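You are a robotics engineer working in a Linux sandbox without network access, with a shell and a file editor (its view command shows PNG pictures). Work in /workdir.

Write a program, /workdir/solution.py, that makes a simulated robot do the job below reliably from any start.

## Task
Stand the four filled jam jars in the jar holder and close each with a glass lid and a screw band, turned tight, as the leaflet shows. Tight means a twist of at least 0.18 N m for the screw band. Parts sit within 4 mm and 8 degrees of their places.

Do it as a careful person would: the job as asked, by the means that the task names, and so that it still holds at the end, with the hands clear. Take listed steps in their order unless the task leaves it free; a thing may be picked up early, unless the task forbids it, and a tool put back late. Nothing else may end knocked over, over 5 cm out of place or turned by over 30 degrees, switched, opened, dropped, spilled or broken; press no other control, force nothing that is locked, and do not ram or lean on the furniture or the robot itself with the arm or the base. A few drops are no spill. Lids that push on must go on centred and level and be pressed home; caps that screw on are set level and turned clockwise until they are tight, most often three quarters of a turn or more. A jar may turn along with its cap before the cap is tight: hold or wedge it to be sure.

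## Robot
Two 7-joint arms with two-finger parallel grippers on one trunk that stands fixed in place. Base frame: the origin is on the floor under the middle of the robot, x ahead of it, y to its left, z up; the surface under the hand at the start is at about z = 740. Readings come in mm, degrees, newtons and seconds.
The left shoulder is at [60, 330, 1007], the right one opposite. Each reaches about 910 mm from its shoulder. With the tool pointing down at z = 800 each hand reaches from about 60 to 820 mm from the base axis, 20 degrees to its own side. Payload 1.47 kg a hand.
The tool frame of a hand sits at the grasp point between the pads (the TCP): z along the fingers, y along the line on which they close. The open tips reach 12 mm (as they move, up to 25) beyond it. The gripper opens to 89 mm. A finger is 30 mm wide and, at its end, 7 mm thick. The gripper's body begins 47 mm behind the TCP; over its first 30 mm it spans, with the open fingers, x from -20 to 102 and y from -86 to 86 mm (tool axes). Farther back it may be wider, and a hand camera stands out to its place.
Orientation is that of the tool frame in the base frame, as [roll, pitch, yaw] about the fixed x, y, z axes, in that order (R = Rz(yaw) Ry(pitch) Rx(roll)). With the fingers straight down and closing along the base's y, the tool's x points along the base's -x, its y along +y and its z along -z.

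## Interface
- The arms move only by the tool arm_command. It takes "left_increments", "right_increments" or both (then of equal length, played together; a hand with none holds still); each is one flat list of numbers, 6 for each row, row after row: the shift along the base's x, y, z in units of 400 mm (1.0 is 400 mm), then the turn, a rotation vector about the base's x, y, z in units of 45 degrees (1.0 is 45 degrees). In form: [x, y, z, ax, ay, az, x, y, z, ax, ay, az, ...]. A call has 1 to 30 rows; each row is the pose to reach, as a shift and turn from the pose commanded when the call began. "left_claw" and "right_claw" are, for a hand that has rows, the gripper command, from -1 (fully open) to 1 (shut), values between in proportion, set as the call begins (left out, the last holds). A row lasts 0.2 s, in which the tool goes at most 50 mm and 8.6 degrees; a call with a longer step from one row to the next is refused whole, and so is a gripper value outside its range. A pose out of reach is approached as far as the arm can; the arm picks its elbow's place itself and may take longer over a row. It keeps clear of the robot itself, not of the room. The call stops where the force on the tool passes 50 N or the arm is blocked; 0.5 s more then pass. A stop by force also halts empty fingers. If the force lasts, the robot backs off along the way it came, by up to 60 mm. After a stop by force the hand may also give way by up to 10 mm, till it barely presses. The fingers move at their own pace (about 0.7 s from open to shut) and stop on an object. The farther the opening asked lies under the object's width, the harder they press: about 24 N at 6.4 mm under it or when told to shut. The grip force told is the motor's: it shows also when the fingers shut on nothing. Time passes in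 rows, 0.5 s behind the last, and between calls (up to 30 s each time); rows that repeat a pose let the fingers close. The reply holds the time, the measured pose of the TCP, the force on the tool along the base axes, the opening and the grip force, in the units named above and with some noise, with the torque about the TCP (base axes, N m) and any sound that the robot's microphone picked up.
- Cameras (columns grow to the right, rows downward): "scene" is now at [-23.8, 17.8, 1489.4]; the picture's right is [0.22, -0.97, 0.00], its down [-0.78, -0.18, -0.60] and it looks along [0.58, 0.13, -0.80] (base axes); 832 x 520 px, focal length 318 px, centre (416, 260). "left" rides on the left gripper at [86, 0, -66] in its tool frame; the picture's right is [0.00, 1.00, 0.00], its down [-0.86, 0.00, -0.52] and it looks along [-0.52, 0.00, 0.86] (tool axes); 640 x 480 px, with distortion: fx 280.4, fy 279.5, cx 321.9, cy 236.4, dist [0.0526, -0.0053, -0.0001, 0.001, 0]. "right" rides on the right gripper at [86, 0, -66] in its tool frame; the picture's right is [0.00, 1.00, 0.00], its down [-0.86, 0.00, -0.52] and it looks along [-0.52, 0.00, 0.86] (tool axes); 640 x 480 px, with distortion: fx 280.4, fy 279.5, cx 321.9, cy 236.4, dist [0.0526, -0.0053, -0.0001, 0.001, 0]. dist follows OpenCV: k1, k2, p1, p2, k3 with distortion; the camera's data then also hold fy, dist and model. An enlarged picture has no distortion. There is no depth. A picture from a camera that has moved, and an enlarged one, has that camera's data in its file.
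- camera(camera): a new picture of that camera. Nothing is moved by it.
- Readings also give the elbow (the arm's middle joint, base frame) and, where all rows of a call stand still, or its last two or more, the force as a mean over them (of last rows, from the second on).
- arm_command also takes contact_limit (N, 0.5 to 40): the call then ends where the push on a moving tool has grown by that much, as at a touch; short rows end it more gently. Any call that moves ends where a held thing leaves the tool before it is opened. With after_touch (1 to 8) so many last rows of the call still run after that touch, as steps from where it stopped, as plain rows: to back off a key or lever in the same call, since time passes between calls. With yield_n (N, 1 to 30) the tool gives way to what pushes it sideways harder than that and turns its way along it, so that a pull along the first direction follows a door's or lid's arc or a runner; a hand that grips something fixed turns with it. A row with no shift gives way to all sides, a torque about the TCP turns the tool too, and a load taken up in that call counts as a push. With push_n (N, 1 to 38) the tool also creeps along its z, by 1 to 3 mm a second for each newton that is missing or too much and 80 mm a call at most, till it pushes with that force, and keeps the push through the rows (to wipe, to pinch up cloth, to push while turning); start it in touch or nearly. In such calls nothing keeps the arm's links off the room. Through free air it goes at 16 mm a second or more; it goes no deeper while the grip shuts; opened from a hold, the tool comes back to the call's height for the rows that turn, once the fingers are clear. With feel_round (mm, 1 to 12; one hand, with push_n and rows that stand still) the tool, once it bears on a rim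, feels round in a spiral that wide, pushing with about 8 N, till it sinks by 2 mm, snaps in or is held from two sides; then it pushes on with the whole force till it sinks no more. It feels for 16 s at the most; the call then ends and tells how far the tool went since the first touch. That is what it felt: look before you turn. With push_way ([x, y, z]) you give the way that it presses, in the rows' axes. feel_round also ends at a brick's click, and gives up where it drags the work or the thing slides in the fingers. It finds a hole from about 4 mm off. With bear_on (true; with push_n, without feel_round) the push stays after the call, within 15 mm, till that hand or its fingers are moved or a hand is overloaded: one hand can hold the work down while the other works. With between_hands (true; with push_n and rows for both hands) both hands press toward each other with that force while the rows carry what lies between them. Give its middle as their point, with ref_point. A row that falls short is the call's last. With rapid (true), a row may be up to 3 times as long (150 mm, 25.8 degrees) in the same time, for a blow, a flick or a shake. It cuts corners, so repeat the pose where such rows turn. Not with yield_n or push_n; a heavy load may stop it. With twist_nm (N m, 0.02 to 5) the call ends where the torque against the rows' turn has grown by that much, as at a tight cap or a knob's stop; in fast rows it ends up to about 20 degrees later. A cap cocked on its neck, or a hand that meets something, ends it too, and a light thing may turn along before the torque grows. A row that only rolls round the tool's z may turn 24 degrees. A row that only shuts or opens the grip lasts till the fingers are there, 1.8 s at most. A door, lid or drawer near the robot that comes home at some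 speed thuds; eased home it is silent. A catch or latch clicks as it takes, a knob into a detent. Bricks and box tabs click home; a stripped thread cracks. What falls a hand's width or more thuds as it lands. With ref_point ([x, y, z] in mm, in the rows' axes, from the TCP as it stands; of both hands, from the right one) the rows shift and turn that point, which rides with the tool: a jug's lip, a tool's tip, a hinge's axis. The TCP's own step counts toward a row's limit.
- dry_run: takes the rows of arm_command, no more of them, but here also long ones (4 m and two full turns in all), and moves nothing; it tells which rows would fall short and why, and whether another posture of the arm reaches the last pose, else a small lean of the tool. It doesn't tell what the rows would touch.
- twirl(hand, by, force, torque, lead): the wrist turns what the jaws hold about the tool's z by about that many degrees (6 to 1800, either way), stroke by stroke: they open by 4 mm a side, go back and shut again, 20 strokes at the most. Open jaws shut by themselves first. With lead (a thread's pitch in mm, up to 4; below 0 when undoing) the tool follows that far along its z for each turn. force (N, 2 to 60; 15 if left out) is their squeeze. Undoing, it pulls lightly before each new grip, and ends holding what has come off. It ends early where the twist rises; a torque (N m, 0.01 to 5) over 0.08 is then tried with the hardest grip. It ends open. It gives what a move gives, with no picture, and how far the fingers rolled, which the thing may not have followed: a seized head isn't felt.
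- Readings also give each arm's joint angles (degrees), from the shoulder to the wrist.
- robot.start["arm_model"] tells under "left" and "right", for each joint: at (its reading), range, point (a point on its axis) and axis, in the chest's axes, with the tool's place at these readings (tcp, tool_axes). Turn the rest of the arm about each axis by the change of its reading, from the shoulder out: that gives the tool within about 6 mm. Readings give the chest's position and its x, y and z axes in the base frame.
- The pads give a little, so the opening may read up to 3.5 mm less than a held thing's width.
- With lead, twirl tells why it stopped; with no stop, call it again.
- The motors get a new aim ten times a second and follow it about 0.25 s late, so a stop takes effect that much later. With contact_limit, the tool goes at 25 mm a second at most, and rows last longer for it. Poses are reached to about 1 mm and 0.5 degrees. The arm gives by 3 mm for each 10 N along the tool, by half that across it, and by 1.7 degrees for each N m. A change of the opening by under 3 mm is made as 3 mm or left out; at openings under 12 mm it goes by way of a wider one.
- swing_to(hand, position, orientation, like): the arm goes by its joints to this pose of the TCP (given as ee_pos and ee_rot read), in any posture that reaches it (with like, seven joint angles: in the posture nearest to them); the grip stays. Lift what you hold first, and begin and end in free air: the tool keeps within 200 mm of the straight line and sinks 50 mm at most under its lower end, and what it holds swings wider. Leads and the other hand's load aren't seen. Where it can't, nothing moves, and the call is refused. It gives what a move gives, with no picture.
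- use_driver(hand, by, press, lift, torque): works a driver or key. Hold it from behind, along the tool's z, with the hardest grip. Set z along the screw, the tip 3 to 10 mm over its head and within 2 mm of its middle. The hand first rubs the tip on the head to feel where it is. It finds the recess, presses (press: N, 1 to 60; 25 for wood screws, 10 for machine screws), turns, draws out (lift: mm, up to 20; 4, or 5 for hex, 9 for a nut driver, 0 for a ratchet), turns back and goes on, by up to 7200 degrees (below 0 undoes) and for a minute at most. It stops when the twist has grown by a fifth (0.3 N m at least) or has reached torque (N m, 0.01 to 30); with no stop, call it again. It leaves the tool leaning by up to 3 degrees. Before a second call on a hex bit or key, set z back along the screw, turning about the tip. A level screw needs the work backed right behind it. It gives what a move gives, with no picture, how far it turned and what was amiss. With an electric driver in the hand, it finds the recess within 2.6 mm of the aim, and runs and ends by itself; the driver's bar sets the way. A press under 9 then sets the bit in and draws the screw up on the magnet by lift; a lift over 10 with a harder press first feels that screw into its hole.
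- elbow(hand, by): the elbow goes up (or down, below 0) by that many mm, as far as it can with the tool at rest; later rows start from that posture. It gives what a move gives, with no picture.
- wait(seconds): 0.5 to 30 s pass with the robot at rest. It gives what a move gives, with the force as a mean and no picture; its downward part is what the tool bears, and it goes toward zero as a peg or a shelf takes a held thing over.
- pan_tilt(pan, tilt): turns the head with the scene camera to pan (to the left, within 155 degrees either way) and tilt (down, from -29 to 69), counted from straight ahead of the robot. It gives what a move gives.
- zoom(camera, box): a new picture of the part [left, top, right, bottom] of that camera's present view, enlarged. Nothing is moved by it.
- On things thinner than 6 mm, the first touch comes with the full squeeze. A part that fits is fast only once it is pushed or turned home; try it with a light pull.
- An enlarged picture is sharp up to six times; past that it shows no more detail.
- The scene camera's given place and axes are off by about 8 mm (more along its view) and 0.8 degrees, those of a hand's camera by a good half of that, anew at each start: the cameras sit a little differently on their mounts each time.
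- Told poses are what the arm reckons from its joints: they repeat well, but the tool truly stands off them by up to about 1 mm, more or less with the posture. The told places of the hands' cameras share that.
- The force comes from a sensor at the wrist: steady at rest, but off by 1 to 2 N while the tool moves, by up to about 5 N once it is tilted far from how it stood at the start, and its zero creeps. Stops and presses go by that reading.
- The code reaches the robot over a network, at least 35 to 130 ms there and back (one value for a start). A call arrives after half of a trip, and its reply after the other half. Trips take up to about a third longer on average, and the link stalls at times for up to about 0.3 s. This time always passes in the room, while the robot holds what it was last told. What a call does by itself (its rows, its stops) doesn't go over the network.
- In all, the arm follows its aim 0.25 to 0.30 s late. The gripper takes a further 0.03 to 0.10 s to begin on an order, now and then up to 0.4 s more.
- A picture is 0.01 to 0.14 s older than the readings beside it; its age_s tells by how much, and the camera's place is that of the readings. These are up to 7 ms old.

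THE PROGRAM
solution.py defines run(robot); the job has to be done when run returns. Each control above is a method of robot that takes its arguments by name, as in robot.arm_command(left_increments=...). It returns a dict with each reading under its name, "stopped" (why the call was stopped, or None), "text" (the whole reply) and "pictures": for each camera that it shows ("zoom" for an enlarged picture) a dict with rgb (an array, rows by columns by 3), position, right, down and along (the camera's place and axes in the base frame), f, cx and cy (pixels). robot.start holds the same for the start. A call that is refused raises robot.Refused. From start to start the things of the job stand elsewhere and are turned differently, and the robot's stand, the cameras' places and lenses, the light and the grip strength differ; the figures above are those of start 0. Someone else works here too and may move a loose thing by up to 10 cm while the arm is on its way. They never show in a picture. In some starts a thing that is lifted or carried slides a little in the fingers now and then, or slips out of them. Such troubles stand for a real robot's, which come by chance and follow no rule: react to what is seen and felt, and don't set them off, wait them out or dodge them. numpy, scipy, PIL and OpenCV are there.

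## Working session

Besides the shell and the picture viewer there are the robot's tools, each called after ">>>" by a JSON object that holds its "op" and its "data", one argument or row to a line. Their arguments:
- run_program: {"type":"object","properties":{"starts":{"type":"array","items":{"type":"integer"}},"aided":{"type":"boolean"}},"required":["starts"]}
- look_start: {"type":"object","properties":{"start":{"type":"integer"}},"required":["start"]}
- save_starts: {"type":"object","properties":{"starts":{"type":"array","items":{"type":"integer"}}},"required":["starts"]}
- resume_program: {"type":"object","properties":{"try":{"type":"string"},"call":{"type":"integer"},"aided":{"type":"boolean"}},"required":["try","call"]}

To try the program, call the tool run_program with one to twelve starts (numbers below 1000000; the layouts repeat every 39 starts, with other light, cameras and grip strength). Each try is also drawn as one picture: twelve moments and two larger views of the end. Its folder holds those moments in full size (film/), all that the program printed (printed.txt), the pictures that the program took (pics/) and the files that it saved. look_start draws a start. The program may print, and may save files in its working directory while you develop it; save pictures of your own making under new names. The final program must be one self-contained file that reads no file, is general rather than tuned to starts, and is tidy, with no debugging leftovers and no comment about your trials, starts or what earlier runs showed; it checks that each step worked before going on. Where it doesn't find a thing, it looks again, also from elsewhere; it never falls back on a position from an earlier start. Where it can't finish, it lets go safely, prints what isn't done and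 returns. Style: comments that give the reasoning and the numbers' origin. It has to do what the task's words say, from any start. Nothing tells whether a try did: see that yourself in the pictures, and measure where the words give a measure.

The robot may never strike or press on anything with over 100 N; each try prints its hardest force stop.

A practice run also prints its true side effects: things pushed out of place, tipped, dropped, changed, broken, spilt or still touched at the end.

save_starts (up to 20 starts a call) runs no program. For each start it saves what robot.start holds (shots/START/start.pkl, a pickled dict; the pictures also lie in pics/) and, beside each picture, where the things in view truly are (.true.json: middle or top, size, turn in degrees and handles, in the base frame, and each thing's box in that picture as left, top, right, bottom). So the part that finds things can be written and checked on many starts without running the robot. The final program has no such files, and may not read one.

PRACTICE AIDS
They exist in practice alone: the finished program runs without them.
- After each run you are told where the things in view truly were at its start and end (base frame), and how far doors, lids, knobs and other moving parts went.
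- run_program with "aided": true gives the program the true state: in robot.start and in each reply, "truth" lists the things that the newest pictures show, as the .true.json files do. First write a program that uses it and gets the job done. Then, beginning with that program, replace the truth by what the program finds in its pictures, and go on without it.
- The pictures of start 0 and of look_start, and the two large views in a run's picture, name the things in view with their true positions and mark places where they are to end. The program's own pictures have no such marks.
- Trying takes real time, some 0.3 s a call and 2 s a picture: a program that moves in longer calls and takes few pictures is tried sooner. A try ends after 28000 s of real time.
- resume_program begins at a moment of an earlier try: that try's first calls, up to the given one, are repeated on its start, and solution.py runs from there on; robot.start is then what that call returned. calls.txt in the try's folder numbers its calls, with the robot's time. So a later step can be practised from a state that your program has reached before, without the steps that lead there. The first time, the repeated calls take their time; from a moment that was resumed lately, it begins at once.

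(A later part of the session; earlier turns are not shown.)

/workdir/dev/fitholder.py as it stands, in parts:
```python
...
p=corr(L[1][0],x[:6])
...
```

```bash
cd /workdir; ls; ls src dev runs; wc -l src/* dev/*; cat src/a_head.py; cat src/b_vision.py
```

```text
dev
out
pics
runs
shots
solution.py
src
start0
dev:
base0.py
e1.py
e2.py
e3.py
e4.py
e5.py
e6.py
fitholder.py
grid.py
info.py
lay.py
mont.py
ortho.py
t.py
tv.py

runs:
002_start0
003_start0
004_start0
005_start0
006_start12
007_start1
008_start1
009_start10
009_start11
009_start15
009_start2
009_start3
009_start7
009_start8
009_start9

src:
a_head.py
b_vision.py
   46 src/a_head.py
  320 src/b_vision.py
   53 dev/base0.py
   13 dev/e1.py
   40 dev/e2.py
   48 dev/e3.py
   23 dev/e4.py
   28 dev/e5.py
   22 dev/e6.py
   53 dev/fitholder.py
   10 dev/grid.py
    8 dev/info.py
    9 dev/lay.py
   18 dev/mont.py
   29 dev/ortho.py
   10 dev/t.py
   23 dev/tv.py
  753 total
"""Stand four jam jars in their holder, lay a glass lid on each and screw a band down on it.

The head camera maps the table. Each hand camera is then calibrated on the holder, and every
grasp and every placing is aimed by fitting the part's known edges to a close picture. A part
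is measured again while it is held, because it may have slid. All lengths are mm, all angles
degrees, all places in the base frame.
"""
import itertools
import math
from dataclasses import dataclass, replace

import cv2
import numpy as np
from scipy import ndimage
from scipy.optimize import least_squares
from scipy.spatial.transform import Rotation

TABLE = 740.0  # height of the work surface, as given for this robot
UP = np.array([0.0, 0.0, 1.0])

# The holder, measured in pictures: a board with four hexagonal sockets whose flats face its x.
BOARD_HALF, BOARD_TOP = 96.0, 12.0
SOCKET_PITCH, SOCKET_OUTER, SOCKET_INNER, SOCKET_WALL = 92.0, 33.0, 27.0, 18.0
SOCKET_OFFSETS = np.array([[x, y, 0] for x in (-0.5, 0.5) for y in (-0.5, 0.5)]) * SOCKET_PITCH


def wrap(angle, period=360.0):
    """The same angle within half a period of zero."""
    return (angle + period / 2) % period - period / 2


def turn(axis, angle):
    return Rotation.from_euler(axis, angle, degrees=True).as_matrix()


def direction(angle):
    """Level unit vectors at these bearings."""
    a = np.radians(angle)
    return np.stack([np.cos(a), np.sin(a), np.zeros_like(a)], axis=-1)


def apart(a, b):
    """Level distance of two places."""
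    return math.hypot(a[0] - b[0], a[1] - b[1])


# ---------------------------------------------------------------------------------------------
# Pictures
# ---------------------------------------------------------------------------------------------

class View:
    """A picture and its camera. `mount` corrects the told camera: shift and turn in its own axes."""

    def __init__(self, picture, mount=np.zeros(6)):
        self.picture = picture
        axes = np.array([picture['right'], picture['down'], picture['along']], float)
        self.origin = np.array(picture['position'], float) + mount[:3] @ axes
        self.axes = Rotation.from_rotvec(mount[3:], degrees=True).as_matrix().T @ axes
        self.height, self.width = picture['rgb'].shape[:2]

    def project(self, points):
        """Pixel coordinates (array indices) of points; those behind the camera land far outside."""
        pic = self.picture
        local = (np.asarray(points) - self.origin) @ self.axes.T
        depth = np.maximum(local[..., 2], 1e-3)
        x, y = np.clip(local[..., 0] / depth, -2.5, 2.5), np.clip(local[..., 1] / depth, -2.5, 2.5)
        if pic.get('dist') is not None:
            k1, k2, p1, p2, k3 = pic['dist']
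            r2 = x * x + y * y
            radial = 1 + r2 * (k1 + r2 * (k2 + r2 * k3))
            x, y = (x * radial + 2 * p1 * x * y + p2 * (r2 + 2 * x * x),
                    y * radial + 2 * p2 * x * y + p1 * (r2 + 2 * y * y))
        return np.stack([pic['cx'] + pic['f'] * x, pic['cy'] + pic.get('fy', pic['f']) * y], -1) - 0.5

    def scale(self, points):
        """Pixels per mm at these points."""
        return self.picture['f'] / np.maximum((np.asarray(points) - self.origin) @ self.axes[2], 1.0)

    def inside(self, pixels, border=0):
        return ((pixels >= border) & (pixels <= np.array([self.width, self.height]) - 1 - border)).all(-1)

    def tones(self, blur=0.0):
        """Log colours: their differences don't depend on exposure. The offset quiets dark grain."""
        tones = np.log(self.picture['rgb'].astype(np.float32) + 12)
        return cv2.GaussianBlur(tones, (0, 0), blur) if blur else tones


class Grid:
    """A rectangle of the table in square cells, indexed [x, y]."""

    def __init__(self, low, high, step):
        self.low, self.step = np.array(low[:2], float), step
        self.x, self.y = np.meshgrid(np.arange(low[0], high[0], step), np.arange(low[1], high[1], step),
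                                     indexing='ij')

    def cell(self, points):
        index = np.rint((np.asarray(points)[..., :2] - self.low) / self.step).astype(int)
        return (np.clip(index[..., 0], 0, self.x.shape[0] - 1), np.clip(index[..., 1], 0, self.x.shape[1] - 1))

    def square(self, side):
        return np.ones((int(side / self.step) | 1,) * 2, np.uint8)


def from_above(views, grid, z):
    """The views laid onto the level plane at height z, as colours relative to the bare table.

    Returns redness (log R/G), yellowness (log G/B) and brightness; NaN where no view reaches.
    The table fills most of every view, so the median is its colour whatever the light.
    """
    points = np.stack([grid.x, grid.y, np.full_like(grid.x, z)], -1)
    total, count = np.zeros(points.shape, np.float32), np.zeros(grid.x.shape, np.float32)
    for view in views:
        pixels = view.project(points).astype(np.float32)
        seen = view.inside(pixels, 1)
        if seen.any():
            blur = 0.3 * grid.step * np.median(view.scale(points[seen]))
            total[seen] += cv2.remap(view.tones(blur), pixels, None, cv2.INTER_LINEAR)[seen]
            count += seen
    tones = total / np.where(count > 0, count, np.nan)[..., None]
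    planes = np.stack([tones[..., 0] - tones[..., 1], tones[..., 1] - tones[..., 2], tones.mean(-1)])
    if not count.any():
        return planes
    return planes - np.nanmedian(planes, axis=(1, 2))[:, None, None]


def around(plane, grid, radius):
    """For every cell, the plane's values at 16 points on a circle about it."""
    shifts = direction(np.arange(16) * 22.5) * radius / grid.step
    return np.stack([cv2.warpAffine(plane, np.float32([[1, 0, -s[1]], [0, 1, -s[0]]]), plane.shape[::-1],
                                    borderValue=np.nan) for s in shifts])


def most(stack):
    """The value that two thirds of the circle reach: glints and neighbours may spoil the rest."""
    return np.partition(np.nan_to_num(stack, nan=-1.0), 5, axis=0)[5]


def likeness(kind, views, grid):
    """How much each cell looks like the middle of a part of this kind; about 1 at a plain one."""
    if kind == 'jar':  # red in every slice up to the jam's surface, and bare table round about
        slices = []
        for z in (10, 28, 46, 61):
            red, yellow, _ = from_above(views, grid, TABLE + z)
            jam = np.clip((red - np.maximum(yellow - 0.3, 0)) / 0.45, 0, 1)
            slices.append(np.nan_to_num(around(jam, grid, 14)).mean(0))
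        crowded = -most(-around(np.abs(red) + np.abs(yellow), grid, 50))
        # From steeply above the sides mirror the table, so the jam itself counts most.
        return np.average(slices, 0, (1, 1, 2, 3)) * (crowded < 0.6)
    if kind == 'lid':  # an orange ring round a pale middle
        red, yellow, bright = from_above(views, grid, TABLE + 8)
        ring = around(red - np.maximum(yellow - 0.55, 0), grid, 19.7)
        contrast = most(ring - np.maximum(around(red, grid, 11), around(red, grid, 31)))
        return contrast / 0.3 * (most(around(bright, grid, 7)) > -0.55)
    # A band: a golden ring round a hole, with a plain table beyond its wall.
    red, yellow, bright = from_above(views, grid, TABLE + 20)
    gold = yellow - 3 * np.maximum(-red, 0) - np.maximum(red - 0.7, 0)
    outside = most(around(gold, grid, 21.5) - np.fmax(around(gold, grid, 34), 0))
    hole = most(around(bright, grid, 21.5) - around(bright, grid, 9))
    return np.minimum(outside / 0.6, hole / 0.3)


def spot(kind, views, grid):
    """Places that look like a part of this kind, with their likeness, the best first."""
    score = cv2.blur(likeness(kind, views, grid).astype(np.float32), (3, 3) if kind == 'jar' else (1, 1))
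    peaks = np.argwhere((score > 0.3) & (score == cv2.dilate(score, grid.square(50))))
    found = []
    for i, j in sorted(peaks.tolist(), key=lambda p: -score[p[0], p[1]]):
        place = np.array([grid.x[i, j], grid.y[i, j], TABLE])
        if all(apart(place, other) > 40 for other, _ in found):
            found.append((place, float(score[i, j])))
    return found


def spot_holder(views, grid):
    """Middle and yaw of the four teal sockets, or None."""
    red, yellow, _ = from_above(views, grid, TABLE + BOARD_TOP + SOCKET_WALL / 2)
    teal = np.nan_to_num(np.clip(-red / 0.4, 0, 1) * (yellow < 0.9)).astype(np.float32)
    patch = Grid((-110, -110), (110 + grid.step, 110 + grid.step), grid.step)
    cells = np.stack([patch.x, patch.y, np.zeros_like(patch.x)], -1)
    best = (0.45, None)  # the least correlation that counts
    for yaw in range(-90, 90, 3):  # the pattern repeats after half a turn
        local = (cells @ turn('z', yaw))[:, :, None] - SOCKET_OFFSETS
        apothem = (local @ direction(np.arange(6) * 60.0).T).max(-1).min(-1)
        walls = np.exp(-((apothem - (SOCKET_INNER + SOCKET_OUTER) / 2) / 6) ** 2).astype(np.float32)
        match = cv2.matchTemplate(teal + 0.02 * (np.indices(teal.shape).sum(0) % 2).astype(np.float32),
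                                  walls, cv2.TM_CCOEFF_NORMED)
        i, j = np.unravel_index(match.argmax(), match.shape)
        if match[i, j] > best[0]:
            best = (match[i, j], (np.array([grid.x[i, j] + 110, grid.y[i, j] + 110, TABLE]), float(yaw)))
    return best[1]


# ---------------------------------------------------------------------------------------------
# Fitting known edges to pictures
# ---------------------------------------------------------------------------------------------

@dataclass
class Edges:
    """Points on a thing's edges, in its own frame (origin under its middle, z up).

    A point can be seen where one of its two `faces` (normals) looks toward the camera.
    """
    points: np.ndarray
    tangents: np.ndarray
    faces: np.ndarray

    def __add__(self, other):
        return Edges(np.vstack([self.points, other.points]), np.vstack([self.tangents, other.tangents]),
                     np.vstack([self.faces, other.faces]))

    def __getitem__(self, keep):
        return Edges(self.points[keep], self.tangents[keep], self.faces[keep])

    def placed(self, origin, axes=np.eye(3)):
        return Edges(self.points @ axes.T + origin, self.tangents @ axes.T, self.faces @ axes.T)

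    def seen_by(self, view):
        """Which points face the camera and lie in its picture."""
        sight = view.origin - self.points
        sight /= np.linalg.norm(sight, axis=1)[:, None]
        facing = np.einsum('nkc,nc->nk', self.faces, sight).max(1) > 0.03
        return facing & view.inside(view.project(self.points), 4)

    def in_picture(self, view):
        """Pixels, and unit vectors across the edges there."""
        pixels = view.project(self.points)
        along = view.project(self.points + 0.2 * self.tangents) - pixels
        return pixels, along[:, ::-1] * [1, -1] / np.maximum(np.linalg.norm(along, axis=1), 1e-9)[:, None]


def rim(points, bearings, z, side):
    """A level edge; side says when it shows: 'near' or 'far' from the camera, or 'all' round."""
    out = direction(bearings)
    normal = {'near': out, 'far': -out, 'all': 0 * out + UP}[side]
    return Edges(points + z * UP, direction(bearings + 90), np.stack([normal, normal], 1))


def circle(radius, z, side='all', count=48):
    bearings = (np.arange(count) + 0.5) * 360 / count
    return rim(radius * direction(bearings), bearings, z, side)


def hexagon(apothem, z, side='all', first=0.0):
    """`first` is the bearing of one flat. The corners are left out."""
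    bearings = np.repeat(first + np.arange(6) * 60.0, 8)
    offsets = np.tile(np.linspace(-0.45, 0.45, 8), 6)[:, None]
    return rim(apothem * (direction(bearings) + offsets * direction(bearings + 90)), bearings, z, side)


def upright_edges(radius, low, high):
    """The six standing edges of a hexagonal body with a corner toward x."""
    bearings = np.repeat(np.arange(6) * 60.0, 8)
    points = radius * direction(bearings) + np.tile(np.linspace(low, high, 8), 6)[:, None] * UP
    return Edges(points, 0 * points + UP, np.stack([direction(bearings - 30), direction(bearings + 30)], 1))


def edge_strength(view, edges, poses, blur):
    """For each pose (origin, axes), how well the picture bears the edges out: 0 to 1.

    Each point counts by its contrast across the edge, saturating, so a glint can't outvote the rest.
    """
    origin, axes = poses[len(poses) // 2]
    sigma = max(blur * float(view.scale(origin)), 0.8)
    tones = view.tones(sigma) * sigma * 2.5  # gradients then read as the height of the step
    slope = np.stack([np.gradient(tones, axis=1), np.gradient(tones, axis=0)], -1)
    scores = []
    for origin, axes in poses:
        placed = edges.placed(origin, axes)
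        placed = placed[placed.seen_by(view)]
        pixels, across = placed.in_picture(view)
        column, row = np.rint(pixels).astype(int).T
        step = np.linalg.norm(np.einsum('nck,nk->nc', slope[row, column], across), axis=1)
        scores.append((step / (step + 0.2)).sum() / max(len(step), 0.4 * len(edges.points)))
    return np.array(scores)


def trace(view, edges, reach):
    """The sharpest step within `reach` mm across each edge point: which have one, where, which way."""
    pixels, across = edges.in_picture(view)
    scale = view.scale(edges.points)
    span = np.maximum(reach * scale, 2.5)
    steps = np.linspace(-1, 1, 25)
    samples = (pixels[:, None] + across[:, None] * (steps * span[:, None])[..., None])
    tones = view.tones(max(0.2 * float(np.median(scale)), 0.8))
    profile = np.stack([ndimage.map_coordinates(tones[..., c], [samples[..., 1], samples[..., 0]],
                                                order=1, mode='nearest') for c in range(3)], -1)
    slope = np.linalg.norm(np.gradient(profile, axis=1), axis=-1) / (span / 12 / scale)[:, None]  # per mm
    peak = (slope[:, 1:-1] >= slope[:, :-2]) & (slope[:, 1:-1] > slope[:, 2:])
    merit = peak * np.sqrt(slope[:, 1:-1]) * (1 - 0.5 * steps[1:-1] ** 2)
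    n, k = np.arange(len(span)), merit.argmax(1) + 1
    left, middle, right = slope[n, k - 1], slope[n, k], slope[n, k + 1]
    offset = steps[k] + (left - right) / np.minimum(left - 2 * middle + right, -1e-9) / 24
    return peak.any(1) & (middle > 0.05), pixels + across * (offset * span)[:, None], across


def fit_edges(setup, guess, spread, reaches):
    """Adjusts the numbers in `guess` until the edges lie on the pictures.

    setup(numbers) gives a list of (view, placed edges); `spread` is how far each number may
    plausibly be off. Returns the numbers and the share of edge points that were found in place.
    """
    numbers, share = np.array(guess, float), 0.0
    for reach in reaches:
        matches, total = [], 0
        for view, edges in setup(numbers):
            index = np.flatnonzero(edges.seen_by(view))
            if len(index) < 12:
                return numbers, 0.0
            found, pixels, across = trace(view, edges[index], reach)
            matches.append((index[found], pixels[found], across[found]))
            total += len(index)

        def misses(trial):
            return np.concatenate([((view.project(edges.points[index]) - pixels) * across).sum(1)
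                                   / view.scale(edges.points[index])
                                   for (view, edges), (index, pixels, across) in zip(setup(trial), matches)])

        numbers = least_squares(lambda trial: np.r_[misses(trial), 0.2 * (trial - guess) / spread], numbers,
                                loss='cauchy', f_scale=max(reach / 4, 0.2), max_nfev=15, xtol=1e-5).x
        share = float((np.abs(misses(numbers)) < 0.4).sum()) / total
    return numbers, share


def locate(view, edges, pose_of, ranges, spread):
    """Tries every combination of `ranges` for the numbers of pose_of, then refines the best.

    The refinement may also move numbers that weren't searched. Returns numbers and share found.
    """
    trials = np.array(list(itertools.product(*ranges)), float)
    scores = edge_strength(view, edges, [pose_of(trial) for trial in trials], 0.6)
    best = (trials[0], -1.0)
    for _ in range(3):  # neighbouring edges of one part can mimic each other, so try rivals too
        start = trials[scores.argmax()]
        fit = fit_edges(lambda numbers: [(view, edges.placed(*pose_of(numbers)))], start, spread, (1.5, 1.0, 0.7))
        best = max(best, fit, key=lambda result: result[1])
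        scores[(np.abs(trials - start) <= 0.5 * np.array(spread)).all(1)] = -1
    return best


@dataclass(frozen=True)
class Kind:
    """What is known of one kind of part, from side views of it."""
    name: str
    width: float  # between the pads
    radius: float
    height: float
    edges: Edges


# The jar is a hexagonal body up to 52 with a round glass neck; its x points to a corner.
JAR = Kind('jar', 52.0, 30.0, 74.0,
           circle(20.8, 74, 'far') + circle(17.8, 74) + hexagon(26, 52, 'near', 30) + hexagon(26, 2.5, 'near', 30)
           + upright_edges(30, 6, 49))
# The lid is a glass plug 6 high, a rubber ring on it and a glass disc on top.
LID = Kind('lid', 44.0, 22.0, 15.5,
           circle(22, 6, 'near') + circle(22, 8.2) + circle(17.5, 7) + circle(22, 13.3, 'far'))
# The band is a thin tube with a flange round the hole in its top.
BAND = Kind('band', 51.5, 26.0, 20.0, circle(18, 20) + circle(25.3, 19.7) + circle(25.7, 0, 'near'))
KINDS = (JAR, LID, BAND)

SOCKET_EDGES = (hexagon(SOCKET_OUTER, BOARD_TOP, 'near') + hexagon(SOCKET_OUTER, BOARD_TOP + SOCKET_WALL, 'far')
                + hexagon(SOCKET_INNER, BOARD_TOP, 'far'))
HOLDER_EDGES = sum((SOCKET_EDGES.placed(offset) for offset in SOCKET_OFFSETS[1:]),
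                   SOCKET_EDGES.placed(SOCKET_OFFSETS[0]))
```

```bash
cd /workdir; cat dev/base0.py; cat dev/e6.py; cat dev/tv.py; cat dev/ortho.py; cat dev/grid.py
```

```text
import time, pickle, math, json
import numpy as np, cv2
from scipy.spatial.transform import Rotation as Rot
LOG=open('log.txt','w')
def down(yaw, tilt=0): return Rot.from_euler('xyz',[180,-tilt,yaw],degrees=True).as_matrix()
def claw(g): return float(np.clip(1-2*g/89,-1,1))
def wrap(a): return (a+180)%360-180
def heading(h,p): return math.degrees(math.atan2(p[1]-(330 if h=='left' else -330),p[0]-60))
class H:
    def __init__(s,robot):
        s.r=robot; s.st=dict(robot.start); s.log=[]; s.T={}
    def upd(s,r):
        s.st.update({k:v for k,v in r.items() if k!='pictures'})
        for t in r.get('truth',[]): s.T[(t['name'],tuple(t['centre']))]=t
        return r
    def pose(s,h):
        return np.array(s.st[h+'_ee_pos']),Rot.from_euler('xyz',s.st[h+'_ee_rot'],degrees=True).as_matrix()
    def park(s,hand):
        k=1 if hand=='left' else -1
        s.upd(s.r.swing_to(hand=hand,position=[300,k*400,1120],orientation=[180,0,-k*60],like=[-16,-40,0,125,0,95,-76]))
    def move(s,h,p,yaw=None,tilt=None,step=45,rot=8,claw=None,hold=0,**kw):
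        p0,R0=s.pose(h); e=s.st[h+'_ee_rot']; p=np.array(p,float)
        y0=heading(h,p0)+wrap(e[2]-heading(h,p0)); t0=-e[1]
        y1=y0 if yaw is None else heading(h,p)+wrap(yaw-heading(h,p)); t1=t0 if tilt is None else tilt
        d=p-p0
        n=max(1,int(math.ceil(max(np.linalg.norm(d)/step,np.hypot(y1-y0,t1-t0)/rot))))
        if n+hold>30:
            s.move(h,p0+d/2,(y0+y1)/2,(t0+t1)/2,step,rot,claw)
            return s.move(h,p,y1,t1,step,rot,claw,hold,**kw)
        rows=[]
        for i in range(n+hold):
            f=min(1,(i+1)/n)
            rows.append(np.r_[d*f/400,Rot.from_matrix(down(y0+f*(y1-y0),t0+f*(t1-t0))@R0.T).as_rotvec(degrees=True)/45])
        a={h+'_increments':[float(v) for v in np.ravel(rows)]}
        if claw is not None: a[h+'_claw']=claw
        r=s.upd(s.r.arm_command(**a,**kw))
        p1,R1=s.pose(h)
        print('move',h,np.round(p,1),'err',np.round(p1-p,1),round(float(np.degrees(Rot.from_matrix(R1@down(y1,t1).T).magnitude())),2),'q',r[h+'_joint angles'],'F',r[h+'_ft_force'],'M',r[h+'_moment'],'gap',r[h+'_finger_gap'],r[h+'_finger_force'],r['stopped'],'t',r['t'],file=LOG,flush=True)
        return r
    def keep(s,name,pic):
        s.log.append((name,dict(pic),{k:v for k,v in s.st.items() if k not in('pictures','arm_model')}))
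    def cam(s,c,name=''):
        r=s.upd(s.r.camera(camera=c)); s.keep(name or c,r['pictures'][c]); return r['pictures'][c]
    def zoom(s,c,box,name=''):
        r=s.upd(s.r.zoom(camera=c,box=[float(b) for b in box])); s.keep(name or c+'z',r['pictures']['zoom']); return r['pictures']['zoom']
    def save(s): pickle.dump(s.log,open('log.pkl','wb')); json.dump(list(s.T.values()),open('truth.json','w'))
def proj(pic,P):
    d=np.array(P)-pic['position']; z=d@pic['along']
    return pic['cx']+pic['f']*(d@pic['right'])/z, pic['cy']+pic['f']*(d@pic['down'])/z, z
def zoomat(h,c,P,size,name=''):
    pic=h.cam(c,name)
    u,v,z=proj(pic,P); r=pic['f']*size/z
    return h.zoom(c,[max(0,u-r*4/3),max(0,v-r),min(640,u+r*4/3),min(480,v+r)],name+'z')
import random
def run(robot):
    h=H(robot); h.upd(robot.start); h.park('left'); h.park('right')
    h.upd(robot.pan_tilt(pan=0,tilt=52))
    pic=h.cam('scene')
    for P in ([430,270,740],[430,-230,740],[760,300,740],[760,-260,740]):
        u,v,z=proj(pic,P); a=pic['f']*340/z
        h.zoom('scene',[u-a,v-a*.625,u+a,v+a*.625],'tile')
    T=list(h.T.values())
    rnd=random.Random(int(T[0]['centre'][0]))
    for hand,names in (('left',['filled jam jar']),('right',['glass jar lid','screw band'])):
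        for t in T:
            c=t['centre']
            if t['name'] in names and np.hypot(c[0]-60,c[1]-(330 if hand=='left' else -330))<700 and (hand=='left' or rnd.random()<.75):
                z=890 if hand=='left' else 870
                yaw=heading(hand,c)+rnd.choice([-1,1])*rnd.uniform(100 if c[0]>640 else 0,145)
                if c[1]>330: yaw=-abs(yaw)
                h.move(hand,[c[0]+rnd.uniform(-10,10),c[1]+rnd.uniform(-10,10),z],yaw,0,claw=claw(70))
                zoomat(h,hand,c,60 if hand=='left' else 45,t['name'])
        h.move(hand,[400,300 if hand=='left' else -300,1000])
        h.park(hand)
    h.save()
import pickle, glob, json, time, sys
exec(open('src/a_head.py').read()+open('src/b_vision.py').read())
NAME={'filled jam jar':'jar','glass jar lid':'lid','screw band':'band'}
G=Grid((200,-560),(1000,620),2.5)
def show(S,k,T,off=0):
    out=[]
    for p,sc in S:
        p=p-off
        tt=min([x for x in T if NAME.get(x['name'])==k],key=lambda x:apart(x['centre'],p))
        d=p-tt['centre']
        out.append(f'{sc:.2f}'+(f'({d[0]:.0f},{d[1]:.0f})' if apart(p,tt['centre'])<30 else f'X[{p[0]:.0f},{p[1]:.0f}]'))
    return ' '.join(out)
for f in sorted(glob.glob('runs/009_*/log.pkl'))+['runs/006_start12/log.pkl']:
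    L=pickle.load(open(f,'rb')); T=json.load(open(f.replace('log.pkl','truth.json')))
    V=[View(p) for n,p,s in L if n=='tile']
    S=spot('lid',V,G)[:4]
    off=np.mean([p-min([x for x in T if NAME.get(x['name'])=='lid'],key=lambda x:apart(x['centre'],p))['centre'] for p,_ in S],0)
    print(f[5:17],show(spot('jar',V,G),'jar',T,off))
    if len(sys.argv)>1:
      for n,p,s in L:
        if n in NAME:
            c=np.array(s[('left' if NAME[n]=='jar' else 'right')+'_ee_pos'])
            print('     ',NAME[n],'|'.join(k+' '+show(spot(k,[View(p)],Grid(c-170,c+170,2)),k,T) for k in ('jar','lid','band')))
import pickle, numpy as np, cv2, sys
def project(pic,P):
    d=np.asarray(P,float)-pic['position']
    x,y,z=d@pic['right'],d@pic['down'],d@pic['along']
    x,y=x/z,y/z
    if 'dist' in pic:
        k1,k2,p1,p2,k3=pic['dist']; r2=x*x+y*y; k=1+r2*(k1+r2*(k2+r2*k3))
        x,y=x*k+2*p1*x*y+p2*(r2+2*x*x),y*k+p1*(r2+2*y*y)+2*p2*x*y
    return np.stack([pic['cx']+pic['f']*x,pic['cy']+pic.get('fy',pic['f'])*y],-1)
def plane(pic,o,u,v,ru,rv,res,grid=10):
    a=np.arange(ru[0],ru[1],res); b=np.arange(rv[0],rv[1],res)
    P=np.array(o)+a[None,:,None]*np.array(u)+b[:,None,None]*np.array(v)
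    uv=project(pic,P).astype(np.float32)
    im=cv2.remap(pic['rgb'][:,:,::-1],uv[...,0]-.5,uv[...,1]-.5,cv2.INTER_CUBIC).copy()
    im=np.clip(im*1.4,0,255).astype(np.uint8)
    for g in range(int(np.ceil(ru[0]/grid))*grid,int(ru[1]),grid):
        i=int(round((g-ru[0])/res)); im[::4,i]=(255,255,0); cv2.putText(im,str(g),(i+1,10),0,.35,(0,255,255))
    for g in range(int(np.ceil(rv[0]/grid))*grid,int(rv[1]),grid):
        i=int(round((g-rv[0])/res)); im[i,::4]=(255,255,0); cv2.putText(im,str(g),(1,i-1),0,.35,(0,255,255))
    return im
if __name__=='__main__':
    L={n:(p,s) for n,p,s in pickle.load(open('runs/005_start0/log.pkl','rb'))}
    L.update({n:(p,s) for n,p,s in pickle.load(open('runs/004_start0/log.pkl','rb')) if n.startswith('lid')})
    ims=[]
    for n,h,z0 in (('jarside2z','left',-50),('lidsidez','right',-25),('bandsidez','right',-25)):
        p,s=L[n]; o=np.array(s[h+'_ee_pos'])+[0,0,z0]; print(n,o,p['position'])
        r=(-10,85,.15) if h=='left' else (-10,28,.06)
        ims.append(plane(p,o,[1,0,0],[0,0,1],(-32,32),r[:2],r[2],5)[:630])
    cv2.imwrite('out/g.png',np.hstack([ims[0],np.vstack([cv2.resize(ims[1],None,fx=.75,fy=.5),cv2.resize(ims[2],None,fx=.75,fy=.5)])]))
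import sys, cv2, numpy as np
out=sys.argv[1]; cols=int(sys.argv[2]); w=int(sys.argv[3]); fs=sys.argv[4:]
h=w*3//4
ims=[]
for f in fs:
    im=cv2.imread(f); s=min(w/im.shape[1],h/im.shape[0]); im=cv2.resize(im,None,fx=s,fy=s,interpolation=cv2.INTER_AREA)
    c=np.zeros((h,w,3),np.uint8); c[:min(h,im.shape[0]),:min(w,im.shape[1])]=im[:h,:w]
    cv2.putText(c,f.split('/')[-1][:-4],(4,16),0,0.5,(0,255,255),1); ims.append(c)
while len(ims)%cols: ims.append(np.zeros((h,w,3),np.uint8))
cv2.imwrite(out,np.vstack([np.hstack(ims[i:i+cols]) for i in range(0,len(ims),cols)]))
```

View /workdir/start0/pics/000_scene.png

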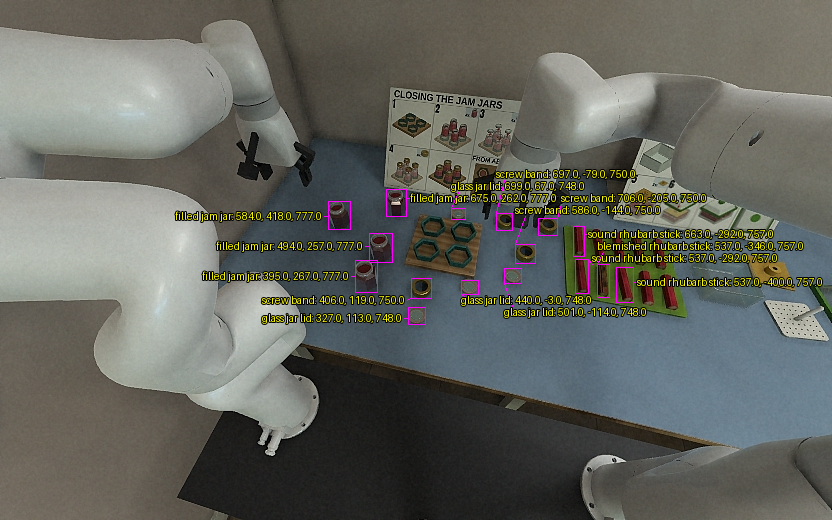

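```bash
cd /workdir; cat dev/fitholder.py; cat dev/e3.py; python -c "
import pickle,glob
for d in ['003_start0','004_start0','005_start0']:
    L=pickle.load(open('runs/%s/log.pkl'%d,'rb'))
    print(d,[(n,p['rgb'].shape[:2]) for n,p,s in L])
"; ls runs/005_start0 runs/009_start2; cat runs/009_start2/truth.json | head -c 3000
```

```text
import pickle, numpy as np, cv2, sys
from scipy.optimize import least_squares
from scipy.spatial.transform import Rotation as Rot
from scipy.ndimage import map_coordinates, gaussian_filter
sys.path.insert(0,'dev')
from ortho import project, plane
L=[(p,s) for n,p,s in pickle.load(open(sys.argv[1],'rb')) if n in('right','rightz')]
def corr(p,c):
    A=np.array([p['right'],p['down'],p['along']]); q=dict(p)
    q['position']=p['position']+c[:3]@A
    A=Rot.from_rotvec(c[3:],degrees=True).as_matrix().T@A
    q['right'],q['down'],q['along']=A; return q
def pts(x,k,s,t,kind):
    cx,cy,yaw,z0,px,py,ro,h,ri=x[6:15]
    a=np.radians(yaw+60*s); n=np.stack([np.cos(a),np.sin(a),0*a],-1); tg=np.stack([-np.sin(a),np.cos(a),0*a],-1)
    ox=np.where(k%2,px,-px); oy=np.where(k//2,py,-py); c,sn=np.cos(np.radians(yaw)),np.sin(np.radians(yaw))
    C=np.stack([cx+c*ox-sn*oy,cy+sn*ox+c*oy,z0+np.where(kind==1,h,0)],-1)
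    r=np.where(kind==2,ri,ro)[:,None]
    return C+n*r+tg*(t[:,None]*r*np.tan(np.pi/6)),n,tg
x=np.array([0,0,0,0,0,0,565,85,0,752,43,43,32,18,27.5,0,0.])
K,S,T,D=[a.ravel() for a in np.meshgrid(range(4),range(6),np.linspace(-.7,.7,8),range(3),indexing='ij')]
ch=[]
for p,s in L:
    im=p['rgb'].astype(float); ch.append(gaussian_filter(im[...,1]-im[...,0],.8))
for it,rng in enumerate((9,6,4,3,2,1.5,1.2,1.2)):
    obs=[]
    for (p,s),c in zip(L,ch):
        q=corr(p,x[:6]); P,n,tg=pts(x,K,S,T,D)
        v=q['position']-P; face=(v*n).sum(1)/v[:,2]
        ok=np.where(D==0,face>.05,np.where(D==1,face<-.05,face<-.1))
        uv=project(q,P); tu=project(q,P+tg)-uv; nu=np.stack([tu[:,1],-tu[:,0]],1); nu/=np.linalg.norm(nu,axis=1)[:,None]
        nu*=np.sign(((project(q,P+n)-uv)*nu).sum(1))[:,None]*np.where(D==2,-1,1)[:,None]
        sc=p['f']/((P-q['position'])@q['along'])
        o=np.linspace(-1,1,41)[None,:]*np.maximum(rng*sc,2.5)[:,None]
        sm=uv[:,None]+nu[:,None]*o[...,None]
        pr=map_coordinates(c,[sm[...,1]-.5,sm[...,0]-.5],order=3,cval=np.nan,prefilter=True)
        g=-np.gradient(pr,axis=1)/(o[:,1]-o[:,0])[:,None]
        ok&=np.isfinite(g).all(1); g=np.nan_to_num(g)
        i=g.argmax(1); ok&=(i>0)&(i<40)&(g.max(1)>4)
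        j=np.nonzero(ok)[0]; i=i[j]; a,b,cc=g[j,i-1],g[j,i],g[j,i+1]
        off=o[j,i]+(o[j,1]-o[j,0])*.5*(a-cc)/(a-2*b+cc-1e-9)
        obs.append((j,uv[j]+nu[j]*off[:,None],nu[j],sc[j]))
    def res(x,split=False):
        out=[]
        for (p,s),(j,uv,nu,sc) in zip(L,obs):
            out.append(((project(corr(p,x[:6]),pts(x,K[j],S[j],T[j],D[j])[0])+x[15:17]-uv)*nu).sum(1)/sc)
        if split: return out
        pri=(x[9:15]-[752,43,43,32,18,27.5])*(5 if it<2 else .01)
        return np.r_[np.concatenate(out),x[:3]*.02,x[3:6]*.1,pri,x[15:17]*.01]
    x=least_squares(res,x,loss='soft_l1' if it<3 else 'cauchy',f_scale=max(.3,rng/5)).x
    print(rng,np.round(x,2),[ (len(r),round(float(np.median(abs(r))),2)) for r in res(x,True)] if it==7 else '')
p=corr(L[1][0],x[:6])
cv2.imwrite('out/g.png',np.hstack([plane(corr(L[i][0],x[:6]),[x[6],x[7],z],[0,-1,0],[-1,0,0],(-100,100),(-100,100),.28) for i,z in((1,x[9]),(5,x[9]+x[13]))]))
def run(robot):
    h=H(robot)
    h.move('right',[380,-200,900],down(90))
    h.move('left',[380,60,1000],down(90))
    h.move('left',[380,0,920],down(90,-55))
    name='band'; p=[586,-144]; z=765
    h.move('right',[p[0],p[1],860],down(0),claw=claw(66))
    h.upd(robot.camera(camera='right'))
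    p=near(h,'screw band',p)['centre']
    h.move('right',[p[0],p[1],860],down(0),claw=claw(66))
    zoomat(h,'right',[p[0],p[1],750],40,name+'hover')
    h.move('right',[p[0],p[1],z],step=20)
    zoomat(h,'right',[p[0],p[1],750],40,name+'open')
    h.move('right',[p[0],p[1],z],claw=1,hold=4)
    h.move('right',[p[0],p[1],860],step=20)
    zoomat(h,'right',[p[0],p[1],845],40,name+'held')
    h.move('right',[420,-130,900],down(-90))
    zoomat(h,'left',[420,-130,890],35,name+'side')
    h.move('right',[420,-130,940],down(-90,-40))
    zoomat(h,'left',[420,-120,930],35,name+'under2')
    h.move('right',[p[0],p[1],860],down(0))
    h.move('right',[p[0],p[1],z+5],step=20)
    h.move('right',[p[0],p[1],z-3],step=1.5,contact_limit=3)
    h.move('right',h.pose('right')[0],claw=claw(66),hold=3)
    h.move('right',[p[0],p[1],900],step=20)
    # jar
    h.move('left',[380,100,1000],down(90))
    h.move('left',[395,267,920],down(108))
    h.upd(robot.camera(camera='left'))
    t=near(h,'filled jam jar',[395,267]); p=t['centre']; yaw=t['yaw']
    yaw=yaw+60*round((108-yaw)/60)
    print(t,yaw)
    h.move('left',[p[0],p[1],920],down(yaw),claw=claw(80))
    zoomat(h,'left',[p[0],p[1],780],55,'jarhover')
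    h.move('left',[p[0],p[1],860],down(yaw))
    zoomat(h,'left',[p[0],p[1],780],55,'jarhover2')
    h.move('left',[p[0],p[1],790],step=15)
    h.cam('left','jaropen')
    h.move('left',[p[0],p[1],790],claw=1,hold=4)
    h.move('left',[p[0],p[1],880],step=15,hold=3)
    zoomat(h,'left',[p[0],p[1],870],50,'jarheld')
    h.move('left',[400,100,900],down(0),step=25)
    h.move('right',[400,-100,1000],down(-90))
    h.move('right',[400,-40,920],down(-90,-55))
    zoomat(h,'right',[400,100,887],50,'jarside')
    h.move('left',[400,100,900],down(90),step=25)
    zoomat(h,'right',[400,100,887],50,'jarside2')
    h.save()
003_start0 [('scene', (520, 832)), ('scenez', (520, 832)), ('right', (480, 640)), ('rightz', (480, 640)), ('right', (480, 640)), ('rightz', (480, 640)), ('right', (480, 640)), ('rightz', (480, 640)), ('right', (480, 640)), ('rightz', (480, 640)), ('right', (480, 640)), ('rightz', (480, 640)), ('right', (480, 640)), ('rightz', (480, 640))]
004_start0 [('lidhover', (480, 640)), ('lidhoverz', (480, 640)), ('lidopen', (480, 640)), ('lidopenz', (480, 640)), ('lidshut', (480, 640)), ('lidshutz', (480, 640)), ('lidheld', (480, 640)), ('lidheldz', (480, 640)), ('lidside', (480, 640)), ('lidsidez', (480, 640)), ('lidunder', (480, 640)), ('lidunderz', (480, 640)), ('lidunder2', (480, 640)), ('lidunder2z', (480, 640)), ('bandhover', (480, 640)), ('bandhoverz', (480, 640)), ('bandopen', (480, 640)), ('bandopenz', (480, 640)), ('bandshut', (480, 640)), ('bandshutz', (480, 640)), ('bandheld', (480, 640)), ('bandheldz', (480, 640)), ('bandside', (480, 640)), ('bandsidez', (480, 640)), ('bandunder', (480, 640)), ('bandunderz', (480, 640)), ('bandunder2', (480, 640)), ('bandunder2z', (480, 640))]
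005_start0 [('bandhover', (480, 640)), ('bandhoverz', (480, 640)), ('bandopen', (480, 640)), ('bandopenz', (480, 640)), ('bandheld', (480, 640)), ('bandheldz', (480, 640)), ('bandside', (480, 640)), ('bandsidez', (480, 640)), ('bandunder2', (480, 640)), ('bandunder2z', (480, 640)), ('jarhover', (480, 640)), ('jarhoverz', (480, 640)), ('jarhover2', (480, 640)), ('jarhover2z', (480, 640)), ('jaropen', (480, 640)), ('jarheld', (480, 640)), ('jarheldz', (480, 640)), ('jarside', (480, 640)), ('jarsidez', (480, 640)), ('jarside2', (480, 640)), ('jarside2z', (480, 640))]
runs/005_start0:
calls.txt
film
film.png
log.pkl
log.txt
pics
printed.txt
solution.py

runs/009_start2:
calls.txt
film
film.png
log.pkl
log.txt
pics
printed.txt
solution.py
truth.json
[{"name": "filled jam jar", "centre": [337.0, 245.0, 777.0], "size": [60.0, 52.0, 74.0], "yaw": -170.0, "tilt": 0, "foot_top_z": [740.0, 814.0]}, {"name": "glass jar lid", "centre": [394.0, -19.0, 748.0], "size": [44.0, 44.0, 16.0], "yaw": 92.0, "tilt": 0, "foot_top_z": [740.0, 755.0]}, {"name": "filled jam jar", "centre": [507.0, 268.0, 777.0], "size": [60.0, 52.0, 74.0], "yaw": 8.0, "tilt": 0, "foot_top_z": [740.0, 814.0]}, {"name": "glass jar lid", "centre": [728.0, 112.0, 748.0], "size": [44.0, 44.0, 16.0], "yaw": -112.0, "tilt": 0, "foot_top_z": [740.0, 755.0]}, {"name": "filled jam jar", "centre": [641.0, 293.0, 777.0], "size": [60.0, 52.0, 74.0], "yaw": -86.0, "tilt": 0, "foot_top_z": [740.0, 814.0]}, {"name": "glass jar lid", "centre": [565.0, -65.0, 748.0], "size": [44.0, 44.0, 16.0], "yaw": -28.0, "tilt": 0, "foot_top_z": [740.0, 755.0]}, {"name": "filled jam jar", "centre": [699.0, 390.0, 777.0], "size": [60.0, 52.0, 74.0], "yaw": 92.0, "tilt": 0, "foot_top_z": [740.0, 814.0]}, {"name": "glass jar lid", "centre": [398.0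, 63.0, 748.0], "size": [44.0, 44.0, 16.0], "yaw": 82.0, "tilt": 0, "foot_top_z": [740.0, 755.0]}, {"name": "screw band", "centre": [621.0, -142.0, 750.0], "size": [51.0, 52.0, 20.0], "yaw": -169.0, "tilt": 0, "foot_top_z": [740.0, 760.0]}, {"name": "screw band", "centre": [471.0, -145.0, 750.0], "size": [51.0, 52.0, 20.0], "yaw": -44.0, "tilt": 0, "foot_top_z": [740.0, 760.0]}, {"name": "screw band", "centre": [809.0, -158.0, 750.0], "size": [51.0, 52.0, 20.0], "yaw": -10.0, "tilt": 0, "foot_top_z": [740.0, 760.0]}, {"name": "screw band", "centre": [723.0, -90.0, 750.0], "size": [51.0, 52.0, 20.0], "yaw": 138.0, "tilt": 0, "foot_top_z": [740.0, 760.0]}, {"name": "sound rhubarb stick", "centre": [537.0, -292.0, 757.0], "size": [97.0, 21.0, 18.0], "yaw": 3.0, "tilt": 0, "foot_top_z": [748.0, 766.0]}, {"name": "blemished rhubarb stick", "centre": [537.0, -346.0, 757.0], "size": [93.0, 21.0, 18.0], "yaw": -2.0, "tilt": 0, "foot_top_z": [748.0, 766.0]}, {"name": "sound rhubarb stick", "centre": [537.0, -400.0, 757.0], "size": [97.0, 21.0, 18.0], "yaw": 3.0, "tilt": 0, "foot_top_z": [748.0, 766.0]}, {"name": "sound rhubarb stick", "centre": [537.0, -454.0, 757.0], "size": [97.0, 21.0, 18.0], "yaw": -3.0, "tilt": 0, "foot_top_z": [748.0, 766.0]}, {"name": "sound rhubarb stick", "centre": [537.0, -508.0, 757.0], "size": [97.0, 21.0, 18.0], "yaw": -1.0, "tilt": 0, "foot_top_z": [748.0, 766.0]}, {"name": "jar closing leaflet", "centre": [884.0, 115.0, 873.0], "size": [420.0, 193.0, 265.0], "yaw": -90.0, "tilt": 0, "foot_top_z": [740.0, 1005.0]}, {"name": "sound rhubarb stick", "centre": [663.0, -292.0, 757.0], "size": [97.0, 21.0, 18.0], "yaw": 0.0, "tilt": 0, "foot_top_z": [748.0, 766.0]}, {"name": "sound rhubarb stick", "centre": [663.0, -346.0, 757.0], "size": [97.0, 21.0, 18.0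], "yaw": 3.0, "tilt": 0, "foot_top_z": [748.0, 766.0]}]
```

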